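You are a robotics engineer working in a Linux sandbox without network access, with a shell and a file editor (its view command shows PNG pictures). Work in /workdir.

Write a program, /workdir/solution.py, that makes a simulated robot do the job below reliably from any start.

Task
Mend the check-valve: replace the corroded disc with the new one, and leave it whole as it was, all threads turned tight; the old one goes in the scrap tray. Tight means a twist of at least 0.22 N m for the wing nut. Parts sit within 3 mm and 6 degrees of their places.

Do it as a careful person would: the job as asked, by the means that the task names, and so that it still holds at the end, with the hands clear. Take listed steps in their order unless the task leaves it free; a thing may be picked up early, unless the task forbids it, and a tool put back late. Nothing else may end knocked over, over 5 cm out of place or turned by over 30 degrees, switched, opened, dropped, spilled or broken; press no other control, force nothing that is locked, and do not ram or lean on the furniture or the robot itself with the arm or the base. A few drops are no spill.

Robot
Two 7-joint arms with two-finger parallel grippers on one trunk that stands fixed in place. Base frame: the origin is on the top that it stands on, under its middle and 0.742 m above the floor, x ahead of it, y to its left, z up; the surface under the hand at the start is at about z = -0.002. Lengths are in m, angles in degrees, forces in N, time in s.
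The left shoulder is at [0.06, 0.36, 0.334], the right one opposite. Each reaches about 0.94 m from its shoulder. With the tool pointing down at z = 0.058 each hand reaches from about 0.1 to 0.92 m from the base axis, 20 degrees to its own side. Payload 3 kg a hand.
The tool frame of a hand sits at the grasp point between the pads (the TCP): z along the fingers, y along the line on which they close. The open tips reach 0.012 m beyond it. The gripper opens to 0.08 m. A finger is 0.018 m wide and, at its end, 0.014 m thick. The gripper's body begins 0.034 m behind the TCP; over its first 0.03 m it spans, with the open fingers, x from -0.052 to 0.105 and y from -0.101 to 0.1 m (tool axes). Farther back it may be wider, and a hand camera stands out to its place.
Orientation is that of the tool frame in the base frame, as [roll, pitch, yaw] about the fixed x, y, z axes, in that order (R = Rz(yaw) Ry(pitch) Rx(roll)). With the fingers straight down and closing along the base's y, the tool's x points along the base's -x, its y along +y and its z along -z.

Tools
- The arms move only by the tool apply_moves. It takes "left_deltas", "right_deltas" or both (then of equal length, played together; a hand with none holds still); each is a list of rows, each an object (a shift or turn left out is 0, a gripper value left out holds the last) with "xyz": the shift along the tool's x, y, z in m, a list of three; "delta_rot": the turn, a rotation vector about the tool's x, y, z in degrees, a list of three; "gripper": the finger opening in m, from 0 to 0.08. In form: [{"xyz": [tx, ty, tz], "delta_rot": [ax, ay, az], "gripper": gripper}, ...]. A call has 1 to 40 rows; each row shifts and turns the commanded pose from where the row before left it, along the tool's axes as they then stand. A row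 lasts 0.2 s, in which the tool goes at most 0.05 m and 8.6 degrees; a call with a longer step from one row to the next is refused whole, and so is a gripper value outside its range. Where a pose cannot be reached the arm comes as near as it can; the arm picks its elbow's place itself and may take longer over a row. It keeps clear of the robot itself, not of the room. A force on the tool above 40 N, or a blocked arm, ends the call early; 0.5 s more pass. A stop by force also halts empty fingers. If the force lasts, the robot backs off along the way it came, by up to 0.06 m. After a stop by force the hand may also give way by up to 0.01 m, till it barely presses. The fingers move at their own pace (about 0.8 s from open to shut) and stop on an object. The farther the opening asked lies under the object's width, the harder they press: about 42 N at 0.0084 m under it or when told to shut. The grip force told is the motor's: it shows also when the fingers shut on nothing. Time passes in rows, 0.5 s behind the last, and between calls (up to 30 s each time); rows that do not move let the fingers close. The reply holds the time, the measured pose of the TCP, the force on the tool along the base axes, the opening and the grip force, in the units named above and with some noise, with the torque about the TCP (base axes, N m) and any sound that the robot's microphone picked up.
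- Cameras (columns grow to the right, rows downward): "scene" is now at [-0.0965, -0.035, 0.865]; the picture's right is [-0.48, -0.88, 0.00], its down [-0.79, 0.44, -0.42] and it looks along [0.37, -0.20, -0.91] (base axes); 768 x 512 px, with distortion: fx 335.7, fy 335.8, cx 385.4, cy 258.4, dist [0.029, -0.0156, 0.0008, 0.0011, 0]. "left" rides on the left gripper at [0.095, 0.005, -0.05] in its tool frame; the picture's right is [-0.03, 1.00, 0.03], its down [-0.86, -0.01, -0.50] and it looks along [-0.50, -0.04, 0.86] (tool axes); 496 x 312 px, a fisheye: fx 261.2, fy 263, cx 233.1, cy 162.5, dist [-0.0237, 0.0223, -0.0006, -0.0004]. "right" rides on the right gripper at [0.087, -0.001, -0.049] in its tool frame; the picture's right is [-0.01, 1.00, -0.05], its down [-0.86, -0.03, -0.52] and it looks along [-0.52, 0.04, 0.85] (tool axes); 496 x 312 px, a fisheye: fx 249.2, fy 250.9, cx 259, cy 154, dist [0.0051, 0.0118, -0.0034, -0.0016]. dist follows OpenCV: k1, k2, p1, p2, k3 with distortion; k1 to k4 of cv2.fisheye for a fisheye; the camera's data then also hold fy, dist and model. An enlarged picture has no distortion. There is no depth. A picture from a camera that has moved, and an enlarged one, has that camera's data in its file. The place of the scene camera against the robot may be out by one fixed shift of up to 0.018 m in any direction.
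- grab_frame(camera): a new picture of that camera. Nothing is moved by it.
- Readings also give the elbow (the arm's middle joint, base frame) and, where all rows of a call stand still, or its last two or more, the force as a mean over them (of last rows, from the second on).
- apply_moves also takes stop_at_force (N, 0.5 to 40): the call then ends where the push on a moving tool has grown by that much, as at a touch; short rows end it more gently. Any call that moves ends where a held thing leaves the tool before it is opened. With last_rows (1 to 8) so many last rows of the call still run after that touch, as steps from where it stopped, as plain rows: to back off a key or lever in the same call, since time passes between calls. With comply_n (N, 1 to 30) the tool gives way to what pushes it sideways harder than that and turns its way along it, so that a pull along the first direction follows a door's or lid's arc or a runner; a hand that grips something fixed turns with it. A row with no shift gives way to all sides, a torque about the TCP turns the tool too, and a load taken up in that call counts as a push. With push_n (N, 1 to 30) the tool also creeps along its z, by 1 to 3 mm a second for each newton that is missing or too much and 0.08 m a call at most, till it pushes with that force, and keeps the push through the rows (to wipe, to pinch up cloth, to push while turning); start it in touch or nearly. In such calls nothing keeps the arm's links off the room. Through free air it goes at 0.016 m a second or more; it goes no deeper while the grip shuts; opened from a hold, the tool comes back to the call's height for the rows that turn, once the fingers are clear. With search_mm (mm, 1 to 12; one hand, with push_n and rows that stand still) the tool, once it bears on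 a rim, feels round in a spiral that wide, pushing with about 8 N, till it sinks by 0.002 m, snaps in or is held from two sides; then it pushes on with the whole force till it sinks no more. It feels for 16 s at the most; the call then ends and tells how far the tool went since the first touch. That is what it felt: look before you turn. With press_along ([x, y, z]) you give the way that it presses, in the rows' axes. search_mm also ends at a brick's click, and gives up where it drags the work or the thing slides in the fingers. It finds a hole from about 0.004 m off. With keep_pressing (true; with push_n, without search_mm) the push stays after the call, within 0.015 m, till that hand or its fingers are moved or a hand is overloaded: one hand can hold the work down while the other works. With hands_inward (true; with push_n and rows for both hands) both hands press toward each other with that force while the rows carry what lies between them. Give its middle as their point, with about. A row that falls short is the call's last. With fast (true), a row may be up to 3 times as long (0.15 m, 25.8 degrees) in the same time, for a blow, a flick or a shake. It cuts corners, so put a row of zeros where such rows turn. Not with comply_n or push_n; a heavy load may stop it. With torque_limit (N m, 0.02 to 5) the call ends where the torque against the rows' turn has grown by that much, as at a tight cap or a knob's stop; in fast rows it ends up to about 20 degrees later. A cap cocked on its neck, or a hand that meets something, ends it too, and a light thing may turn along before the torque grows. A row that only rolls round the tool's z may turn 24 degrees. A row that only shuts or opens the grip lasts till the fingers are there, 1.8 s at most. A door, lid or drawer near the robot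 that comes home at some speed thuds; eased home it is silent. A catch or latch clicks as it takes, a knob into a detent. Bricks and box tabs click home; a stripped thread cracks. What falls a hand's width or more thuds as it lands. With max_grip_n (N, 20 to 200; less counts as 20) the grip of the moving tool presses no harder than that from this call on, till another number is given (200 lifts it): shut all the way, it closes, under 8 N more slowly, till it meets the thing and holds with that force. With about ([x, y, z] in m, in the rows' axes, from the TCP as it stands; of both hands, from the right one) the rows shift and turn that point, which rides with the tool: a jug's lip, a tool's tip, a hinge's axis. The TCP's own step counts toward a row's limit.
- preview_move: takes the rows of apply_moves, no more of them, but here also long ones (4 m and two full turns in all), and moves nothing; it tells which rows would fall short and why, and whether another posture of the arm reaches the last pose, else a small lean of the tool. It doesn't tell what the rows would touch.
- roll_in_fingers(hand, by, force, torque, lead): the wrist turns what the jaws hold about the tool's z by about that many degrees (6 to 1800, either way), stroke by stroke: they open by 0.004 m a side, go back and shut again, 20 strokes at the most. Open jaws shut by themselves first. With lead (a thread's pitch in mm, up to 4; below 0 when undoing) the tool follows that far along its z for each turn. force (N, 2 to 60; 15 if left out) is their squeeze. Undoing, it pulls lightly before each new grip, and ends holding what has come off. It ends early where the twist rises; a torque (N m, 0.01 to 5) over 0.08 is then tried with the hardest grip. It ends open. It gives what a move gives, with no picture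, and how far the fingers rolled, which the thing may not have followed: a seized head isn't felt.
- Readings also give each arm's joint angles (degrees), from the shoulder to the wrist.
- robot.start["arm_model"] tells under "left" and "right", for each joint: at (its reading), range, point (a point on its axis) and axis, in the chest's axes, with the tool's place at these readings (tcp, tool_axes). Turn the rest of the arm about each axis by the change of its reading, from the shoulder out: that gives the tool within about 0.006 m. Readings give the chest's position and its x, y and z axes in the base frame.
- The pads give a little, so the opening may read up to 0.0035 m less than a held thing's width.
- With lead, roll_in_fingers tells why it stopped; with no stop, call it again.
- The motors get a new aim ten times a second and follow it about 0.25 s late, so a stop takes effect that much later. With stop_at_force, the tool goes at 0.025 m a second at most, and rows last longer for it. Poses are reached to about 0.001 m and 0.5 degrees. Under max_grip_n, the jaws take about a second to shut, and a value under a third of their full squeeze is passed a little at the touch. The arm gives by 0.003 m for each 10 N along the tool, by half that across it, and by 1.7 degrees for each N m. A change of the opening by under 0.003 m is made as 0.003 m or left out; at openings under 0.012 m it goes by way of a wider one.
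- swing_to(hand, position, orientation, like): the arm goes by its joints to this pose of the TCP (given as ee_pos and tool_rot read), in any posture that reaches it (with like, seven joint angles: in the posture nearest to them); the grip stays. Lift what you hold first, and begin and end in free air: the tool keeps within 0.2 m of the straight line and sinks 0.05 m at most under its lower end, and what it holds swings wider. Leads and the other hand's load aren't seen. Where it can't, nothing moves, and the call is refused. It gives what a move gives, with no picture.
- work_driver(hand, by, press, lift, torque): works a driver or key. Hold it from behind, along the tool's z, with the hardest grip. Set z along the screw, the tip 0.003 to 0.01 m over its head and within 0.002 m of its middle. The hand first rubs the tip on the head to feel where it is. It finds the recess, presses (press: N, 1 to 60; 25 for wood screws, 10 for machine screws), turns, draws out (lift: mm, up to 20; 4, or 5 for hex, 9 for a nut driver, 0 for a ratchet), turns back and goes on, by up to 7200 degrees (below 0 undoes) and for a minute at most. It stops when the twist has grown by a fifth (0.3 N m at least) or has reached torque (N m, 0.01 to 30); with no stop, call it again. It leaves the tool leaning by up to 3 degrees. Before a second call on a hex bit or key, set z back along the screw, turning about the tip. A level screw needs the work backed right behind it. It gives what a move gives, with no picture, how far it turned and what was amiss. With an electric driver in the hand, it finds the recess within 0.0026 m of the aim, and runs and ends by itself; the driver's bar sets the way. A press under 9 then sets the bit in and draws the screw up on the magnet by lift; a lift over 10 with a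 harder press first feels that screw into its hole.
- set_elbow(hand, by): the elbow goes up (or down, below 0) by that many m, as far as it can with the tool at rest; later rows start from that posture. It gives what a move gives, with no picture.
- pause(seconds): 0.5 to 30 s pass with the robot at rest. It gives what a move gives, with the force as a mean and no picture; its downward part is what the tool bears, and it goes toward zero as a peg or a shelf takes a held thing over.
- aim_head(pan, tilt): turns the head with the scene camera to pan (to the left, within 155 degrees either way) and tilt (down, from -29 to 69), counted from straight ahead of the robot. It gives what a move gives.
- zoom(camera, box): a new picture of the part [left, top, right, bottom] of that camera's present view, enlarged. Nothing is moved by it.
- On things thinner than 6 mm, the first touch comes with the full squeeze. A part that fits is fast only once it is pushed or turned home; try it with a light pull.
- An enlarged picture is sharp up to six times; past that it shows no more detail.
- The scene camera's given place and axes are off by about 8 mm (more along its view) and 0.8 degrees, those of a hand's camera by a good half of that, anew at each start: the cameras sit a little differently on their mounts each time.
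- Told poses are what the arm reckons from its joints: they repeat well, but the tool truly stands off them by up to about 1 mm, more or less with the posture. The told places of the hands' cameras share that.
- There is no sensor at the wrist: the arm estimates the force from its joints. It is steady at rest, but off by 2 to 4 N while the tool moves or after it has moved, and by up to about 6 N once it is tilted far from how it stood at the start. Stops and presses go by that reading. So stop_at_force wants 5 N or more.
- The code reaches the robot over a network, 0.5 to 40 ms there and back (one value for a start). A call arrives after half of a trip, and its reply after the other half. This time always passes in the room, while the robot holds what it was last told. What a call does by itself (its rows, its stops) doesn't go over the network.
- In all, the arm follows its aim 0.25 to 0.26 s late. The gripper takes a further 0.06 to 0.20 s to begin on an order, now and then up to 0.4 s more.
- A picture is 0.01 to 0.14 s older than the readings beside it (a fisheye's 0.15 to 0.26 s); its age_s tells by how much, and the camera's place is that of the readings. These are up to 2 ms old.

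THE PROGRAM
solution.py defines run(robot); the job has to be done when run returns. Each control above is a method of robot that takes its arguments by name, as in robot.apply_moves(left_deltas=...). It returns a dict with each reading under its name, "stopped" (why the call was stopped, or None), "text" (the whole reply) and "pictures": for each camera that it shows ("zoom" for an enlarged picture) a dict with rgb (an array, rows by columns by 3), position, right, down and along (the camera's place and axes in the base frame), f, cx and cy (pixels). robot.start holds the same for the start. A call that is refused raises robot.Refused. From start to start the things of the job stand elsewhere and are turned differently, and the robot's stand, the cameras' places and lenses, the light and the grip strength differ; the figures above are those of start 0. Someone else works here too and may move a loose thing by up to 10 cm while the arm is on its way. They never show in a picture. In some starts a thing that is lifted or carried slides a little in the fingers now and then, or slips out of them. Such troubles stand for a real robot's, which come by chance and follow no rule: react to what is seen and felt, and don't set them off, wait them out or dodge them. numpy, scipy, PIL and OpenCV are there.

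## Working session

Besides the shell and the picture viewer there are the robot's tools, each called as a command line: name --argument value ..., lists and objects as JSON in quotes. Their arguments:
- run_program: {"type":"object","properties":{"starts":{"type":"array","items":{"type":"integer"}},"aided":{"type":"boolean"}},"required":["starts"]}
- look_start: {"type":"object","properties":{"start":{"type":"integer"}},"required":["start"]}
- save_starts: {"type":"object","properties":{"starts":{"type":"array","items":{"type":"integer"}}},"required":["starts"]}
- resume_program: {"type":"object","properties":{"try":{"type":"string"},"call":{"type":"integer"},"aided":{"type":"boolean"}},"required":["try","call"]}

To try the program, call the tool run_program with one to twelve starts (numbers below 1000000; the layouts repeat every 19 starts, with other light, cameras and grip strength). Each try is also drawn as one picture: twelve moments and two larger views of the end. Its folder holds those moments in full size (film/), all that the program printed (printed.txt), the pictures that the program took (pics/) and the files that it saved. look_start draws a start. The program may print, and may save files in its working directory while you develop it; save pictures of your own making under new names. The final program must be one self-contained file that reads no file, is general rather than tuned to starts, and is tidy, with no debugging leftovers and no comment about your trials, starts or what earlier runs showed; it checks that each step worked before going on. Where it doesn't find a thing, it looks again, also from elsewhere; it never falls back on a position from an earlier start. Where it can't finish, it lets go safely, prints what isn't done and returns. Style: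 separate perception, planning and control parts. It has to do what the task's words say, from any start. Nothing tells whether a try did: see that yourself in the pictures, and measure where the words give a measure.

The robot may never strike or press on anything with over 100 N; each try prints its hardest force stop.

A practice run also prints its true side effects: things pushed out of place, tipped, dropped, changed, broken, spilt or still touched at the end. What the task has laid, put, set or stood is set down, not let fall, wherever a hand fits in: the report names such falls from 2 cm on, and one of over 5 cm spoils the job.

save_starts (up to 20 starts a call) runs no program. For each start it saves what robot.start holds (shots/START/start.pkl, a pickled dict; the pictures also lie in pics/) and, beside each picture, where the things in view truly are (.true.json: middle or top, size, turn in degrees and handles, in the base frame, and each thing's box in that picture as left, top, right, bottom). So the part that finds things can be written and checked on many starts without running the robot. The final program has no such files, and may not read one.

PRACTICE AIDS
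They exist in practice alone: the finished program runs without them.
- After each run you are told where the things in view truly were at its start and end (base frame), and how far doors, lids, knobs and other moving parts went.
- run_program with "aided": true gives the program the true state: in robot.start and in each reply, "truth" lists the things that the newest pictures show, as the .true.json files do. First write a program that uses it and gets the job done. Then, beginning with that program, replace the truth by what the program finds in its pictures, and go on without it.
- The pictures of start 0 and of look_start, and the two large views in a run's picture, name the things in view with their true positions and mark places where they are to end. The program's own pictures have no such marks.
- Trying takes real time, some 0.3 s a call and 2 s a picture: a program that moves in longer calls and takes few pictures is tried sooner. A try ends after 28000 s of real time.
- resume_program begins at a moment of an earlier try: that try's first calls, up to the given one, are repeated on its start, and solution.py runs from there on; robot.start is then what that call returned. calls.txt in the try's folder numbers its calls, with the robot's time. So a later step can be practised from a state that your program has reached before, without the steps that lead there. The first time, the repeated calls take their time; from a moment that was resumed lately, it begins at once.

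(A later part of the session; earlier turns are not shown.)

View /workdir/pics/v.png

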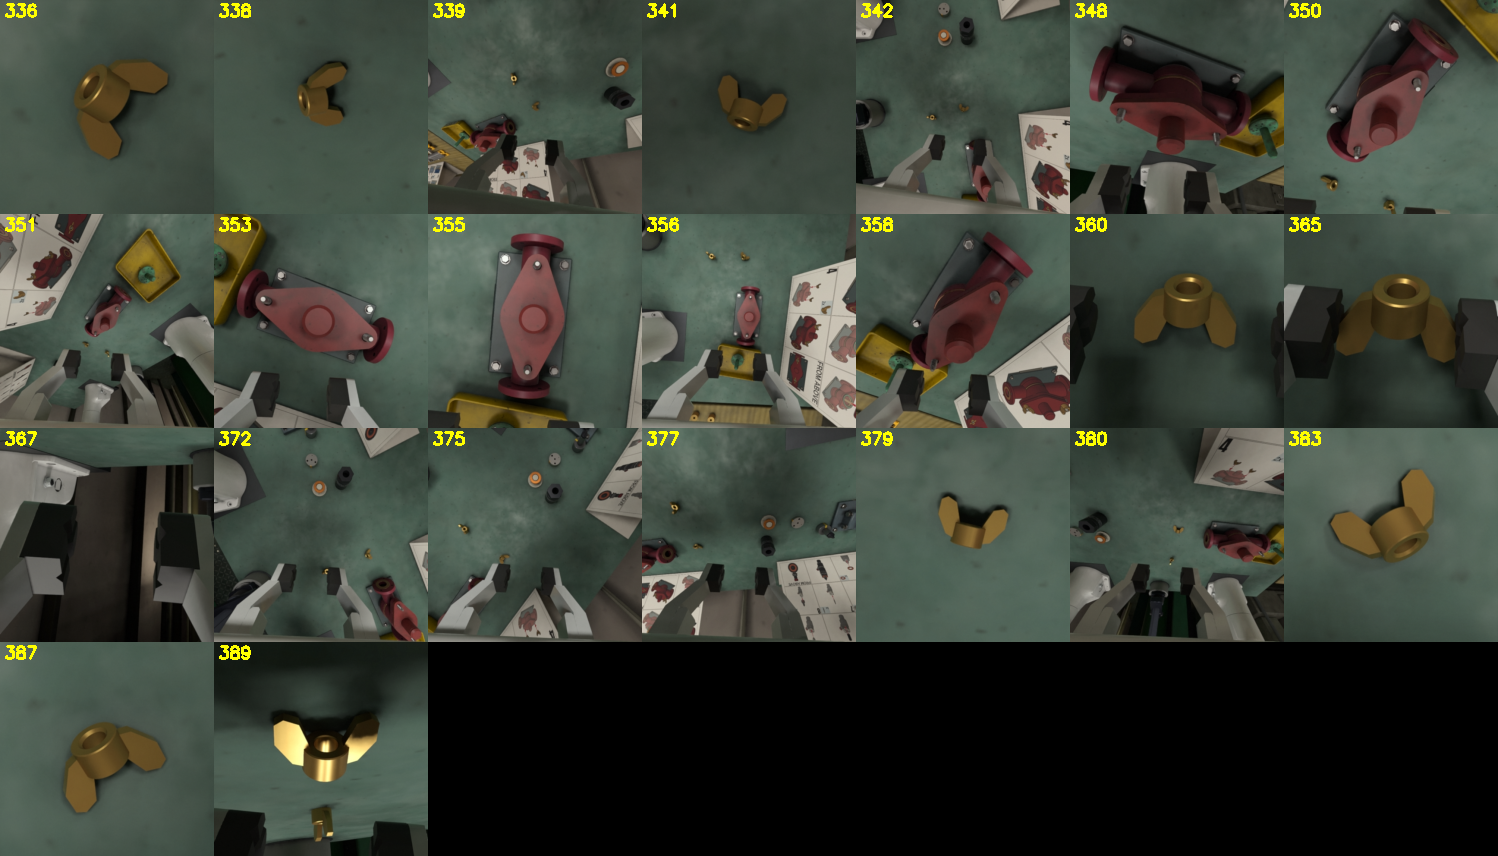

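```bash
cd /workdir && wc -l src/*.py && cat src/g_job.py
```

```text
  226 src/a_geometry.py
  155 src/b_models.py
  246 src/c_vision.py
  224 src/d_finding.py
  359 src/e_planning.py
  177 src/f_control.py
  456 src/g_job.py
 1843 total
from f_control import *
# ---------------------------------------------------------------------------
# The job
# ---------------------------------------------------------------------------

TRIES = 12
MOST_STROKES = 18
ON, OFF = 1, -1
BRISK, STEADY, SLOW = 23, 12, 7
SNUG, TIGHT = 0.6, 1.0  # N m; well over the twist asked for, since the torque is only estimated from the joints
EVERYTHING = 1.0


class Job:
    def __init__(self, robot):
        self.robot = robot
        chest = Pose(robot.start["chest position"], np.transpose(robot.start["chest axes"]))
        reaches = {side: Reach(robot.start["arm_model"][side], chest) for side in ("left", "right")}
        self.world = World([standing(reach.shoulder * [1, 1, 0], PARK_BEARING[side])
                            for side, reach in reaches.items()])
        self.arm, self.idle = (Arm(robot, side, Planner(self.world, reach)) for side, reach in reaches.items())
        self.nuts, self.bonnet, self.old, self.new = [], None, None, None
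        self.misses = []

    # Looking

    def find_valve(self):
        arm, scene = self.arm, self.robot.start["pictures"]["scene"]
        places = valve_places(View(scene, Camera(scene))) + [np.array([0.35, y, 0]) for y in (-0.25, 0, 0.25)]
        for place in places:
            poses = arm.planner.viewpoints(arm.camera, place, [(0.45, 20)])
            if not poses:
                continue
            arm.travel(max(poses, key=lambda tool: tool.R[1, 0]), AJAR)
            view = arm.look(place, EVERYTHING)
            for seen in valve_places(view) + [place]:
                valve = match_valve(arm.look(seen, 0.18), CLOSED_VALVE, seen, range(-180, 0, 6))
                if valve:
                    return valve.at(standing(valve.pose.p, valve.pose.yaw)), view
        raise Mishap("the valve is not to be seen")

    def look_round(self, point, radius, sights, count):
        """Close pictures of a ball round the point from many sides, and wide ones from the farther places."""
        arm = self.arm
        poses = arm.planner.viewpoints(arm.camera, point, sights)
        close, wide = [], []
        for pose in sorted(most_varied(poses, count, arm.pose), key=arm.planner.reach.spin):
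            arm.travel(pose, AJAR)
            close.append(arm.look(point, radius))
            if np.linalg.norm(close[-1].pose.p - point) > 0.3:
                wide.append(arm.look(point, EVERYTHING))
        return close, wide

    def look_over(self, place, radius):
        """Yields sets of wide pictures of the bench round the place, from ever other sides and farther out."""
        place = np.array([*place[:2], self.world.table])
        for arm, reach in ((self.arm, radius), (self.arm, 0.4), (self.idle, 0.3)):
            views = []
            for pose in sorted(arm.planner.lookouts(arm.camera, place, reach, 3), key=arm.planner.reach.spin):
                self.use(arm)
                arm.travel(pose, AJAR)
                views.append(arm.look(arm.eye(Z), EVERYTHING))
            if len(views) > 1:
                yield views

    def survey(self):
        """Finds the valve, the leaflet behind it, the tray, the new disc and the free parts of the bench."""
        world = self.world
        self.idle.park()
        world.valve, overview = self.find_valve()
        world.leaflet = find_leaflet([overview], world.valve)
        close, wide = self.look_round(world.valve.middle, 0.125, NEAR_SIGHTS + FAR_SIGHTS, 6)
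        valve = calibrate(close, world.valve, 0.04)
        if not valve:
            raise Mishap("the pictures of the valve do not agree")
        world.valve = valve = Thing(BODY, valve.pose, valve.size)
        wide.append(overview)
        world.leaflet = find_leaflet(wide, valve)
        self.nuts = [Part("wing nut", WING_NUT, valve, [x, 0, NUT_SEAT]) for x in (-STUD_X, STUD_X)]
        self.bonnet = Part("bonnet", VALVE_BONNET, valve, [0, 0, BONNET_SEAT])
        self.old = Part("corroded disc", OLD_DISC, valve, [0, 0, DISC_SEAT])
        self.new = Part("new disc", NEW_DISC, valve, [0, 0, DISC_SEAT])
        self.new.lost = True
        world.parts = self.nuts + [self.bonnet, self.old, self.new]
        for views in self.look_over(valve.pose.p, 0.3):
            world.tray = world.tray or find_tray(views + wide, world)
            if world.tray and self.spot(self.new, sightings(views + wide, self.new, world)):
                world.map = BenchMap(views + wide + close, world)
                return
            wide = views
        raise Mishap("the scrap tray or the new disc is not to be seen")

    def spot(self, part, places):
        """Looks closely at the first few of the places; tells whether the part was found."""
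        others = self.world.things(part)
        for place in places[:4]:
            close, _ = self.look_round(place, 1.7 * part.radius, NEAR_SIGHTS + FAR_SIGHTS, 3)
            match, share = match_anyhow(close, part, place, others) if close else (None, 0)
            if close and share > enough_support(match, part):
                part.found_at(match.pose)
                return True
        return False

    def search(self, part):
        """Finds a part that is lost."""
        if part.lost and not self.spot(part, landings(part, self.world)):
            for views in self.look_over(part.pose.p, 0.15):
                if self.spot(part, sightings(views, part, self.world)):
                    return
            raise Mishap(f"the {part.name} is not to be seen")

    def change_arms(self):
        self.arm.park()
        self.arm, self.idle = self.idle, self.arm
        self.arm.swing(heading(self.world.valve.pose.p - self.arm.planner.reach.shoulder))

    def use(self, arm):
        """Makes this the arm at work, and fits its camera and its reckoning to the valve the first time."""
        if arm is not self.arm:
            self.change_arms()
        if not arm.camera.calibrated:
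            known = self.world.valve
            shapes = [CLOSED_VALVE, BODY] if self.bonnet.seated else [BODY, CLOSED_VALVE]
            close, _ = self.look_round(known.middle, 0.125, NEAR_SIGHTS + FAR_SIGHTS, 5)
            valve = first(calibrate(close, Thing(shape, known.pose, known.size), 0) for shape in shapes)
            if not valve:
                self.change_arms()
                raise Mishap("the pictures of the valve do not agree")
            arm.bias = arm.bias + known.pose.p - valve.pose.p

    def measure(self, part):
        """Takes the part's exact pose from a close picture, and gives that picture."""
        view, others = self.arm.look(part.middle, part.radius + 15 * MM), self.world.things(part)
        match, share = match_on_stud([view], part, others) if part.on_stud else match_part(view, part, others, 20 * MM)
        part.lost = share < enough_support(match, part)
        if part.lost:
            raise Mishap(f"the {part.name} is not where it was")
        part.pose = match.pose
        return view

    def measure_hold(self):
        """Sees how the load sits in the fingers; tells whether it has shifted there."""
        arm, part = self.arm, self.arm.load.part
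        view = arm.look(part.middle, part.radius + 10 * MM)
        match, share = match_held(view, part, arm.pose, self.world.things(part))
        if share < enough_support(match, part):
            return False
        shift = np.abs(match.placed(part.shape.corners) - part.placed(part.shape.corners)).max()
        arm.load, part.pose = Load(part, arm.pose.inverse() @ match.pose), match.pose
        return shift > 1.5 * MM

    # Handling

    def choose(self, plan, part):
        """Sets to work the arm for which plan(planner, leeway) gives a grasp with the most leeway."""
        for leeway, arm in itertools.product(leeways_for(part), (self.arm, self.idle)):
            grasp = plan(arm.planner, leeway)
            if grasp:
                self.use(arm)
                return grasp
        raise NoGrasp(f"neither hand has room or reach for the {part.name}")

    @contextlib.contextmanager
    def trying(self, tool):
        """Notes the grasp as a miss, not to be chosen again, unless what is done within goes well."""
        self.misses.append(tool)
        yield
        self.misses.pop()

    def approach(self, part, plan):
        """Brings a hand over the part and gives the tool's pose for the planned grasp, set right by a look."""
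        for _ in range(TRIES):
            (tool, opening), before = self.choose(plan, part), part.pose
            with self.trying(tool):
                self.arm.travel(self.arm.planner.above(tool, opening), opening)
                hidden = self.world.valve.hides(part.placed(part.shape.points), self.arm.eye.p)
                if part.foot > self.world.table + 15 * MM or hidden.mean() < 0.6:
                    self.measure(part)
            if part.on_stud or part.pose.near(before, 4 * MM, 8):
                return part.pose @ before.inverse() @ tool
        raise Mishap(f"the {part.name} does not keep still")

    def pick(self, part, targets, makeshift=None):
        """Takes the part up with a plain or a makeshift grasp that will also do for one of targets(world, part)."""
        def plan(planner, leeway):
            grasps = (makeshift or planner.grasps)(part)
            untried = (grasp for grasp in grasps if not any(grasp.tool.near(tool, 6 * MM, 20) for tool in self.misses))
            return planner.transfer(part, untried, targets(self.world, part), leeway)

        tool = self.approach(part, plan)
        arm = self.arm
        over = tool.shifted((arm.aim.p[2] - tool.p[2]) * Z)
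        with self.trying(tool):
            stopped = arm.play(line(arm.aim, over) + line(over, tool, 5 * MM) + [tool], stop_at_force=10)
            if not stopped or arm.pose.near(tool, 3 * MM, 3):
                arm.grasp()
            if not arm.grips or not makeshift and abs(arm.width - part.width) > 4 * MM:
                raise Mishap(f"the fingers missed the {part.name}")
        self.take_up(part)

    def take_up(self, part):
        """Lifts the part that the fingers hold; a disc in the valve is first brought under the narrow mouth."""
        arm = self.arm
        arm.load = Load(part, settled_hold(part, arm.pose, arm.width))
        arm.track_load()
        if part.in_bore:
            inward = (part.seat.p - part.placed(DISC_HEAD * MM * Z)) * [1, 1, 0]
            arm.move(line(arm.aim, arm.aim.shifted(inward + 7 * MM * Z), 3 * MM))
        arm.rise()
        self.measure_hold()

    def stand_up(self, part):
        """Moves a part that lies awkwardly to a free spot, as upright as can be, or else has it looked for anew."""
        for rest in (part.kind.topple, part.kind.flank, 180):
            with contextlib.suppress(NoGrasp):
                self.pick(part, functools.partial(bench_targets, most_tilt=rest),
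                          functools.partial(makeshift_grasps, rest=rest))
                return self.lay_aside(rest)
        part.lost = True
        raise NoGrasp(f"neither hand can take the {part.name} where it lies")

    def fetch(self, part, targets):
        """Finds and picks the part, if need be after standing it up."""
        self.search(part)
        try:
            self.pick(part, targets)
        except NoGrasp:
            self.stand_up(part)
            self.pick(part, targets)

    def place_for_load(self, targets):
        arm, (part, hold) = self.arm, self.arm.load
        opening = min(arm.width + 16 * MM, WIDE)
        target = first(arm.planner.placing(part, hold, opening, targets, leeway) for leeway in leeways_for(part))
        if not target:
            raise Mishap(f"there is no room to set the {part.name} down")
        return target

    def preview(self, target, radius):
        """Carries the load high over the target and gives a picture of the place."""
        arm = self.arm
        tool = target @ arm.load.hold.inverse()
        arm.travel(arm.planner.in_bounds(arm.planner.reach.raised(tool, tool.p[2] + 0.085)))
        return arm.look(target.p, radius)

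    def set_down(self, targets, slack):
        """Carries the load to the first target that will do and lowers it until it touches within slack of it."""
        arm, part = self.arm, self.arm.load.part
        for _ in range(TRIES):
            target = self.place_for_load(targets)
            arm.travel(arm.planner.above(target @ arm.load.hold.inverse(), arm.width, arm.load))
            if not self.measure_hold():
                break
        goal = target @ arm.load.hold.inverse()
        arm.lower(goal, 2 * slack)
        onto_seat = flat_distance(target.p, part.seat.p) < 1 * MM
        if onto_seat and (part.kind is WING_NUT or arm.pose.p[2] > goal.p[2] + slack):
            arm.feel_in()
        if arm.pose.p[2] > goal.p[2] + slack:
            raise Mishap(f"the {part.name} met something on its way down")
        return target

    def let_go(self, target):
        """Leaves the load at the target, sees that it stays there, and gives the picture."""
        part = self.arm.load.part
        if target.tilt < part.kind.flank - 5:
            part.pose = standing(target.p * [1, 1, 0] + part.at(target).foot * Z, target.yaw)
        self.arm.release()
        return self.measure(part)

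    def lay_aside(self, most_tilt=180):
        """Stands the load on a spot of the bench that is seen to be free; a spot that fails is not tried again."""
        world, part = self.world, self.arm.load.part
        for tries_left in (2, 1, 0):
            targets = bench_targets(world, part, most_tilt)
            target = self.place_for_load(targets)
            spot, radius = np.array([*target.p[:2], world.table]), part.radius + 20 * MM
            try:
                if vacant(self.preview(target, radius), spot, radius, world.things()) or not tries_left:
                    return self.let_go(self.set_down(targets, 12 * MM))
            finally:
                if self.arm.load:
                    world.map.take(spot)

    def free_hand(self):
        if self.arm.load:
            self.arm.rise()
            self.measure_hold()
            self.lay_aside()
        else:
            self.arm.release()

    # Turning nuts

    def approach_stud(self, nut, way):
        self.approach(nut, lambda planner, leeway: planner.can_turn(nut, leeway) and planner.stroke(nut, way)[0])

    def stroke(self, nut, way, pace, **options):
        """Takes a new grip on a nut on its stud and turns it. Gives why it was stopped, or None."""
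        arm, spin = self.arm, self.arm.planner.reach.spin
        (grasp, _), angle = arm.planner.stroke(nut, way)
        over, start = grasp.shifted(25 * MM * Z), grasp.shifted(-way * MM * Z)
        back = spin(grasp) - spin(arm.aim)
        raised = over @ turn(-back * Z)
        arm.move([nut.opening] + line(arm.aim, raised) + [raised] + roll(raised, back) + [over]
                 + line(over, grasp, 13 * MM) + [grasp, SHUT])
        if abs(arm.width - nut.width) > 4 * MM:
            raise Mishap("the fingers missed a wing nut")
        stopped = arm.play([start] + roll(start, angle, pace), **options)
        turned = spin(arm.pose) - spin(start)
        nut.thread_to(nut.over_seat - turned / 360 * PITCH, nut.pose.yaw - turned)
        return stopped

    def unscrew(self, nut):
        """Ends with the nut in the hand. Breaking it loose turns it in the fingers, so it is looked at again."""
        self.approach_stud(nut, OFF)
        for count in range(MOST_STROKES):
            stopped = self.stroke(nut, OFF, BRISK if count else STEADY)
            hold = self.arm.pose.inverse() @ nut.pose
            if not stopped and self.arm.tug():
                nut.pose = self.arm.pose @ hold
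                return self.take_up(nut)
            if stopped or count == 0:
                self.arm.release()
                self.approach_stud(nut, OFF)
        raise Mishap("a wing nut does not come off")

    def start_thread(self, nut):
        """Sets the nut on its stud and turns it; it is let go only once a tug shows that the thread holds it."""
        self.fetch(nut, seat_targets)
        arm, spin = self.arm, self.arm.planner.reach.spin
        targets = [seat.shifted(THREAD_LENGTH * MM * Z) for seat in seat_targets(self.world, nut)]
        for _ in range(3):
            self.set_down(sorted(targets, key=lambda target: spin(target @ arm.load.hold.inverse())), 4 * MM)
            if arm.pose.tilt < 172:
                break
            turns = roll(standing(nut.pose.p, 0), spin(arm.pose) - 90, 8)
            pressed = Pose(-nut.pose.p - 2.5 * MM * Z) @ arm.pose
            arm.play([axis @ pressed for axis in turns], torque_limit=SNUG)
            if not arm.tug():
                nut.thread_to(nut.pose.p[2] - nut.seat.p[2], nut.pose.yaw)
                return arm.release()
            arm.rise()
        raise Mishap("a wing nut does not catch its thread")

    # The steps

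    def take_off(self, nut):
        self.search(nut)
        if nut.on_stud:
            self.unscrew(nut)
            self.lay_aside()
        self.put_aside(nut)

    def put_aside(self, part):
        self.search(part)
        if not part.upright or part.touches(self.world.valve, 0.02):
            self.fetch(part, bench_targets)
            self.lay_aside()

    def scrap(self, disc):
        world = self.world
        if not disc.seated:
            looks = self.look_over(world.tray.pose.p, 0.2)
            world.tray = first(find_tray(views, world) for views in looks) or world.tray
        self.fetch(disc, tray_targets)
        view = self.preview(self.place_for_load(tray_targets(world, disc)), EVERYTHING)
        if support([view], world.tray, world.things(world.tray), 3 * MM) < GOOD_SUPPORT:
            world.tray = find_tray([view], world) or world.tray
        view = self.let_go(self.set_down(tray_targets(world, disc), 8 * MM))
        if surrounded(view, view.silhouette([disc]), "brass") < 0.5:
            raise Mishap("the corroded disc is not in the tray")

    def put_in(self, part):
        self.fetch(part, seat_targets)
        self.let_go(self.set_down(seat_targets(self.world, part), 2.5 * MM))
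        if not part.seated:
            raise Mishap(f"the {part.name} does not sit in its place")

    def screw_on(self, nut):
        """Starts the nut on its stud and runs it down until it is nearly home."""
        self.search(nut)
        if not nut.on_stud:
            self.start_thread(nut)
        self.approach_stud(nut, ON)
        while nut.over_seat > 0.6 * PITCH:
            if self.stroke(nut, ON, BRISK if nut.over_seat > 1.5 * PITCH else SLOW, torque_limit=SNUG):
                break
        self.arm.release()
        self.measure(nut)
        if nut.over_seat > THREAD_LENGTH * MM / 2:
            self.take_off(nut)
            raise Mishap("a wing nut does not run down its thread")

    def tighten(self, nut, twist):
        """Looks before each stroke, since a nut that is getting tight turns in the fingers."""
        self.search(nut)
        for _ in range(MOST_STROKES):
            self.approach_stud(nut, ON)
            stopped = self.stroke(nut, ON, SLOW, torque_limit=twist) or ""
            self.arm.release()
            if stopped:
                break
        self.measure(nut)
        if "torque" not in stopped or not nut.seated:
            raise Mishap("a wing nut does not get tight")

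    def steps(self):
        return [("find the things", self.survey),
                ("take the first nut off", lambda: self.take_off(self.nuts[0])),
                ("take the second nut off", lambda: self.take_off(self.nuts[1])),
                ("lift the bonnet off", lambda: self.put_aside(self.bonnet)),
                ("put the corroded disc in the scrap tray", lambda: self.scrap(self.old)),
                ("put the new disc in", lambda: self.put_in(self.new)),
                ("put the bonnet on", lambda: self.put_in(self.bonnet)),
                ("screw the first nut on", lambda: self.screw_on(self.nuts[0])),
                ("screw the second nut on", lambda: self.screw_on(self.nuts[1])),
                ("draw the second nut snug", lambda: self.tighten(self.nuts[1], SNUG)),
                ("tighten the first nut", lambda: self.tighten(self.nuts[0], TIGHT)),
                ("tighten the second nut", lambda: self.tighten(self.nuts[1], TIGHT)),
                ("check that the first nut is still tight", lambda: self.tighten(self.nuts[0], TIGHT))]

    def attempt(self, step):
        """Runs the step until it works, freeing the hand before each new try. Gives what went wrong, or None."""
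        trouble = None
        for _ in range(TRIES):
            try:
                if trouble:
                    self.free_hand()
                step()
                return None
            except (Mishap, self.robot.Refused, ValueError) as error:
                trouble = error
        return trouble

    def withdraw(self):
        """Empties the hand, at worst by setting its load straight down, and parks the arm."""
        arm = self.arm
        if self.attempt(self.free_hand) and arm.load:
            arm.lower(arm.aim.shifted((self.world.table - arm.load.part.foot) * Z), 10 * MM)
            arm.release()
        arm.park()


def run(robot):
    job = Job(robot)
    steps = job.steps()
    for index, (_, step) in enumerate(steps):
        trouble = job.attempt(step)
        if trouble:
            print(f"Stopped because {trouble}. Not done: {'; '.join(what for what, _ in steps[index:])}.")
            break
    else:
        print("The valve has its new disc and is closed tight; the corroded disc is in the scrap tray.")
    if job.attempt(job.withdraw):
        print("Not done: moving the hand clear.")
```

```bash
cd /workdir && cat src/d_finding.py
```

```text
from c_vision import *
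# ---------------------------------------------------------------------------
# Perception: finding the things of the job
# ---------------------------------------------------------------------------

FAIR_SUPPORT, GOOD_SUPPORT = 0.35, 0.48
VALVE_SUPPORT = 0.42
ON_THE_LEVEL = [5 * MM, 5 * MM, 0, 0, 0, 6]
ANY_WAY = [5 * MM, 5 * MM, 5 * MM, 3, 3, 6]


def surrounded(view, mask, colour):
    """The share of the patch's surroundings that has the colour."""
    around = grown(mask, 14) & ~grown(mask, 5)
    return np.count_nonzero(view.colours[colour] & around) / max(np.count_nonzero(around), 1)


def coloured(view, thing, colour, others):
    """The share of the thing's outline that is filled with the colour, where nothing stands before it."""
    nearer = [t for t in others if 0.02 < view.pixel_size(t.middle) * view.f < view.pixel_size(thing.middle) * view.f]
    shown = view.silhouette([thing]) & ~view.silhouette(nearer + view.hand)
    return np.count_nonzero(view.colours[colour] & shown) / max(np.count_nonzero(shown), 1)


def valve_places(view):
    """Where the picture shows something large and red on the bench, the likeliest place first."""
    red = grown(grown(view.colours["red"], 2), -2)
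    ranked = [(surrounded(view, mask, "bench"), middle) for mask, middle in patches(view, red, 0.05, 0.005, 0.05)]
    return [middle * [1, 1, 0] for share, middle in sorted(ranked, key=lambda pair: -pair[0]) if share > 0.15]


def match_valve(view, shape, place, yaws, size=1.0):
    """The valve as this one picture shows it near the place, or None."""
    guesses = sweep(view, [Thing(shape, standing(place, yaw), size) for yaw in yaws], "red", [], 0.045, 3)
    valve, share = best_fit([view], guesses, [], ANY_WAY, 4 * MM)
    return valve if share > VALVE_SUPPORT else None


def calibrate(views, valve, size_spread):
    """Fits the valve and the camera's error together; None where too few pictures bear the result out."""
    yaws = valve.pose.yaw + np.array([-4, 0, 4])
    matches = [(view, match_valve(view, valve.shape, valve.pose.p, yaws, valve.size)) for view in views]
    edges = [Edges(view, match, [], 0.6 * MM) for view, match in matches if match]
    if len(edges) < 4:
        return None
    freedom = [0.01, 0.01, 0.01, 0, 0, 2, size_spread] + [6 * MM] * 3 + [0.6] * 3
    for reach in np.geomspace(20 * MM, 0.5 * MM, 6):
        valve = adjust(valve, edges, freedom, reach)
    views = [e.view for e in edges]
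    valve, camera = fit(views, valve, [], freedom, 0.8 * MM), views[0].camera
    camera.calibrated = support(views, valve) > VALVE_SUPPORT
    if not camera.calibrated:
        camera.error = Pose()
    return valve if camera.calibrated else None


def find_leaflet(views, valve):
    """The card that stands behind the valve, from the straight line along which its white meets the bench."""
    place, borders = valve.pose.p, []
    for view in views:
        border = grown(grown(view.colours["white"], -1), 3) & grown(grown(view.colours["bench"], -4), 6)
        borders.append(view.on_level(np.argwhere(border & ~view.hand_mask)[:, ::-1], place[2]) - place)
    points = np.unique((np.vstack(borders) / (4 * MM)).round(), axis=0) * 4 * MM
    points = points[np.linalg.norm(points, axis=1) < 0.45]
    feet = []
    for yaw, distance in itertools.product(range(-40, 41), np.arange(0.06, 0.3, 4 * MM)):
        across, along, _ = (points @ turn(yaw * Z).R).T
        marks = np.unique(along[np.abs(across - distance) < 4 * MM].round(2))
        marks = max(np.split(marks, np.flatnonzero(np.diff(marks) > 0.1) + 1), key=len)
        feet.append((marks, yaw, distance))
    marks, yaw, distance = max(feet, key=lambda foot: len(foot[0]))
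    if len(marks) < 12:
        return None
    pose = standing(place, yaw) @ Pose([distance, (marks[0] + marks[-1]) / 2, 0])
    return Thing(leaflet_shape(max(np.ptp(marks), 2 * LEAFLET_WIDTH - np.ptp(marks))), pose)


def find_tray(views, world):
    """The yellow tray, whose length and width vary, or None."""
    table, others = world.table, world.things(world.tray)
    shapes = [tray_shape(length * MM, width * MM) for length in (141, 150, 159) for width in (112, 120, 128)]
    for colour, view in itertools.product(("yellow", "brass"), views):
        for mask, middle in patches(view, grown(grown(view.colours[colour], 3), -3), table, 0.003, 0.04):
            if surrounded(view, mask, "bench") > 0.1:
                trays = [Thing(shape, standing(middle, yaw)) for shape in shapes for yaw in range(0, 180, 5)]
                trays = sweep(view, trays, "brass", others, 0.06, 6)
                tray, share = best_fit(views, trays, others, ON_THE_LEVEL, 4 * MM)
                if share > FAIR_SUPPORT and coloured(view, tray, "brass", others) > 0.6:
                    return tray
    return None


def enough_support(match, part):
    """Less is asked of a part in the shadow of its seat, and of the corroded disc, which is as green as the bench.

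    The rings of an empty bore look somewhat like a disc, so a new or a lost disc gets no such allowance there.
    """
    off_seat = np.linalg.norm(match.middle - part.at(part.seat).middle)
    if part.kind is OLD_DISC:
        return GOOD_SUPPORT if part.lost and off_seat < part.radius else FAIR_SUPPORT
    return FAIR_SUPPORT if off_seat < 2 * MM and part.kind is not NEW_DISC else GOOD_SUPPORT


def match_part(view, part, others, span):
    """The part, resting as it is believed to, within span of where it is believed to be, and its support."""
    yaws = [0] if part.shape is DISC and part.upright else range(-20, 21, 10)
    guesses = sweep(view, [part.at(part.pose.turned(yaw * Z)) for yaw in yaws], part.kind.colour, others, span, 2)
    return best_fit([view], [part] + guesses, others, ON_THE_LEVEL)


def match_on_stud(views, nut, others):
    """The nut at whatever height and turn it has on its stud, and its support."""
    guesses = [nut.at(nut.seat @ standing(rise * MM * Z, yaw))
               for rise in np.arange(0, THREAD_LENGTH + 2, 1.5) for yaw in range(0, 180, 10)]
    guesses.sort(key=lambda guess: -support(views[-1:], guess, others, 1 * MM))
    return best_fit(views, guesses[:4], others, [0.1 * MM, 0.1 * MM, 3 * MM, 0, 0, 6], 1.5 * MM)


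def match_held(view, part, tool, others):
    """The part as it sits between the pads, where it can only slide, swivel and spin, and its support."""
    spins = [0] if part.shape is DISC else range(-30, 31, 6)
    guesses = [part.at(tool @ Pose(slide * MM * Z) @ turn(swivel * Y) @ tool.inverse() @ part.pose @ turn(spin * Z))
               for slide in (-2, 0, 2, 4, 6) for swivel in (-10, 0, 10) for spin in spins]
    guesses.sort(key=lambda guess: -support([view], guess, others, 1 * MM))
    return best_fit([view], [part] + guesses[:4], others, [2 * MM, 0.5 * MM, 2 * MM, 0, 5, 5], 1.5 * MM, tool.R)


def tumbled(part, most_tilt, step):
    """The turns by which the part can be tilted so far to any side, about step degrees apart."""
    return [turn(bearing * Z) @ turn(tilt * Y) @ turn(spin * Z) for tilt in range(0, most_tilt + 1, step)
            for bearing in np.arange(0, 360, 360 / int(1 + 360 / step * np.sin(np.radians(tilt))))
            for spin in ([0] if part.shape is DISC else np.arange(0, 180, 22.5))]


def sunken(match, others):
    """Whether the match lies overturned within another thing, as one that follows the rings of the bore does."""
    return match.pose.tilt > 60 and any(thing.comes_near(match.middle[None], 0) for thing in others)


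def match_anyhow(views, part, place, others):
    """The part at any tilt and turn with its bulk near the place, or in its seat, and its support."""
    bulk = part.shape.points.mean(0) * part.size
    choices = [[part.at(pose.shifted(place - pose(bulk))) for pose in tumbled(part, 180, 18)]]
    if part.shape is DISC and flat_distance(place, part.seat.p) < part.radius:
        choices.append([part.at(pose.shifted(part.seat(bulk) - pose(bulk))) for pose in tumbled(part, 35, 7)])
    guesses = []
    for view, choice in itertools.product(views, choices):
        for guess in sweep(view, choice, part.kind.colour, others, 0.6 * part.radius, 6):
            ray = unit(guess.middle - view.pose.p) * part.radius
            along = [guess.at(guess.pose.shifted(share * ray)) for share in np.linspace(-0.7, 0.7, 15)]
            guesses.append(max(along, key=lambda thing: support(views, thing, others, 0.07 * part.radius)))
    guesses = [fit(views, guess, others, ANY_WAY, 0.12 * part.radius) for guess in guesses]
    return best_fit(views, [g for g in guesses if not sunken(g, others)] + [part.at(part.seat)], others, ANY_WAY)


def landings(part, world):
    """Where a part last known over the valve or the tray would come down; there its colour may not give it away."""
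    drops = [part.middle - fall * Z for fall in np.arange(0, part.middle[2] - world.table, 4 * MM)]
    under = [thing for thing in world.things(part) if thing in (world.valve, world.tray) or thing.shape is BONNET]
    return [place for place in drops if any(thing.comes_near(place[None], 12 * MM) for thing in under)][:1]


def vacant(view, place, radius, others):
    """Whether the picture shows nothing unknown that stands out from the bench within radius of the place."""
    cells = place + np.vstack([ring(r, 0) for r in np.arange(5 * MM, radius, 4 * MM)])
    covered = view.hand_mask | grown(view.silhouette([t for t in others if t.radius < 0.2]), 8)
    cells = cells[view.shows(cells) & ~view.sample(covered, cells)]
    striking = grown(view.colours["brass"] | view.colours["red"], -3)
    return np.count_nonzero(view.sample(striking, cells)) <= 0.02 * len(cells)


def sightings(views, part, world):
    """Places at which wide pictures agree on something unknown of the part's colour, the likeliest first."""
    step, colour, others = 4 * MM, part.kind.colour, world.things(part)
    offsets = np.arange(-0.35, 0.35, step)
    grid = np.stack(np.meshgrid(offsets, offsets, np.arange(step, 0.13, step)), -1) + [*part.pose.p[:2], world.table]
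    solid = sum(view.sample(view.colours[colour], grid).astype(int) for view in views) >= 2
    points = grid[solid]
    votes = np.zeros(len(points))
    for view in views:
        alike = [thing for thing in others if thing.radius > 0.2 or coloured(view, thing, colour, []) > 0.3]
        explained = grown(view.silhouette(alike), 5) | view.hand_mask
        telling = view.shows(points, others) & ~view.sample(explained, points)
        votes += telling * np.where(view.sample(grown(view.colours[colour], 2), points), 1, -len(views))
    solid[solid] = votes >= 2
    labels, _ = ndimage.label(solid, np.ones((3, 3, 3)))
    ranked = []
    for label, count in enumerate(np.bincount(labels.ravel())):
        oddness = abs(np.log(count * step ** 3 / (2.5 * part.shape.volume)))
        if oddness < 2.2:
            place = grid[labels == label].mean(0)
            oddness += 10 * (flat_distance(place, part.pose.p) + place[2]) + world.valve.comes_near(place[None], 0.015)
            ranked.append((oddness, place))
    return [place for _, place in sorted(ranked, key=lambda pair: pair[0])]


class BenchMap:
    """Which cells round the valve are bare, and how high unknown things on the others may stand."""
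    CELL, CELLS, LOW, TALL = 0.01, 141, 0.07, 0.3

    def __init__(self, views, world):
        self.corner = world.valve.pose.p - self.CELL * (self.CELLS // 2) * (X + Y)
        self.cells = self.corner + self.CELL * block(range(self.CELLS), range(self.CELLS), [0])
        bare, low, known = np.zeros((3, len(self.cells)), bool)
        for view in views:
            shown = view.shows(self.cells) & ~view.sample(view.hand_mask, self.cells)
            covered = view.sample(grown(view.silhouette(world.things()), 3), self.cells)
            bare |= shown & ~covered & view.sample(grown(view.colours["bench"], -1), self.cells)
            low |= shown & ~covered & ~view.sample(grown(grown(view.colours["white"], 20), -20), self.cells)
        for thing in world.things():
            known |= thing.distance(self.cells) < 0.035
        square = (self.CELLS, self.CELLS)
        free = grown(grown((bare | known).reshape(square), 1), -1)
        tall = grown(grown(~free & ~low.reshape(square), -3), 4)
        self.heights = self.corner[2] + np.where(tall, self.TALL, np.where(free, 0, self.LOW))
        self.room = self.CELL * cv2.distanceTransform(free.astype(np.uint8), cv2.DIST_L2, 5).ravel()

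    def take(self, spot):
        """Notes that something stands at the spot."""
        self.room = np.minimum(self.room, np.linalg.norm(self.cells - spot, axis=1) - 0.03)

    def clearance(self, points):
        rows, columns = np.clip(((points - self.corner)[:, :2] / self.CELL).round(), 0, self.CELLS - 1).astype(int).T
        return np.min(points[:, 2] - self.heights[rows, columns])
```

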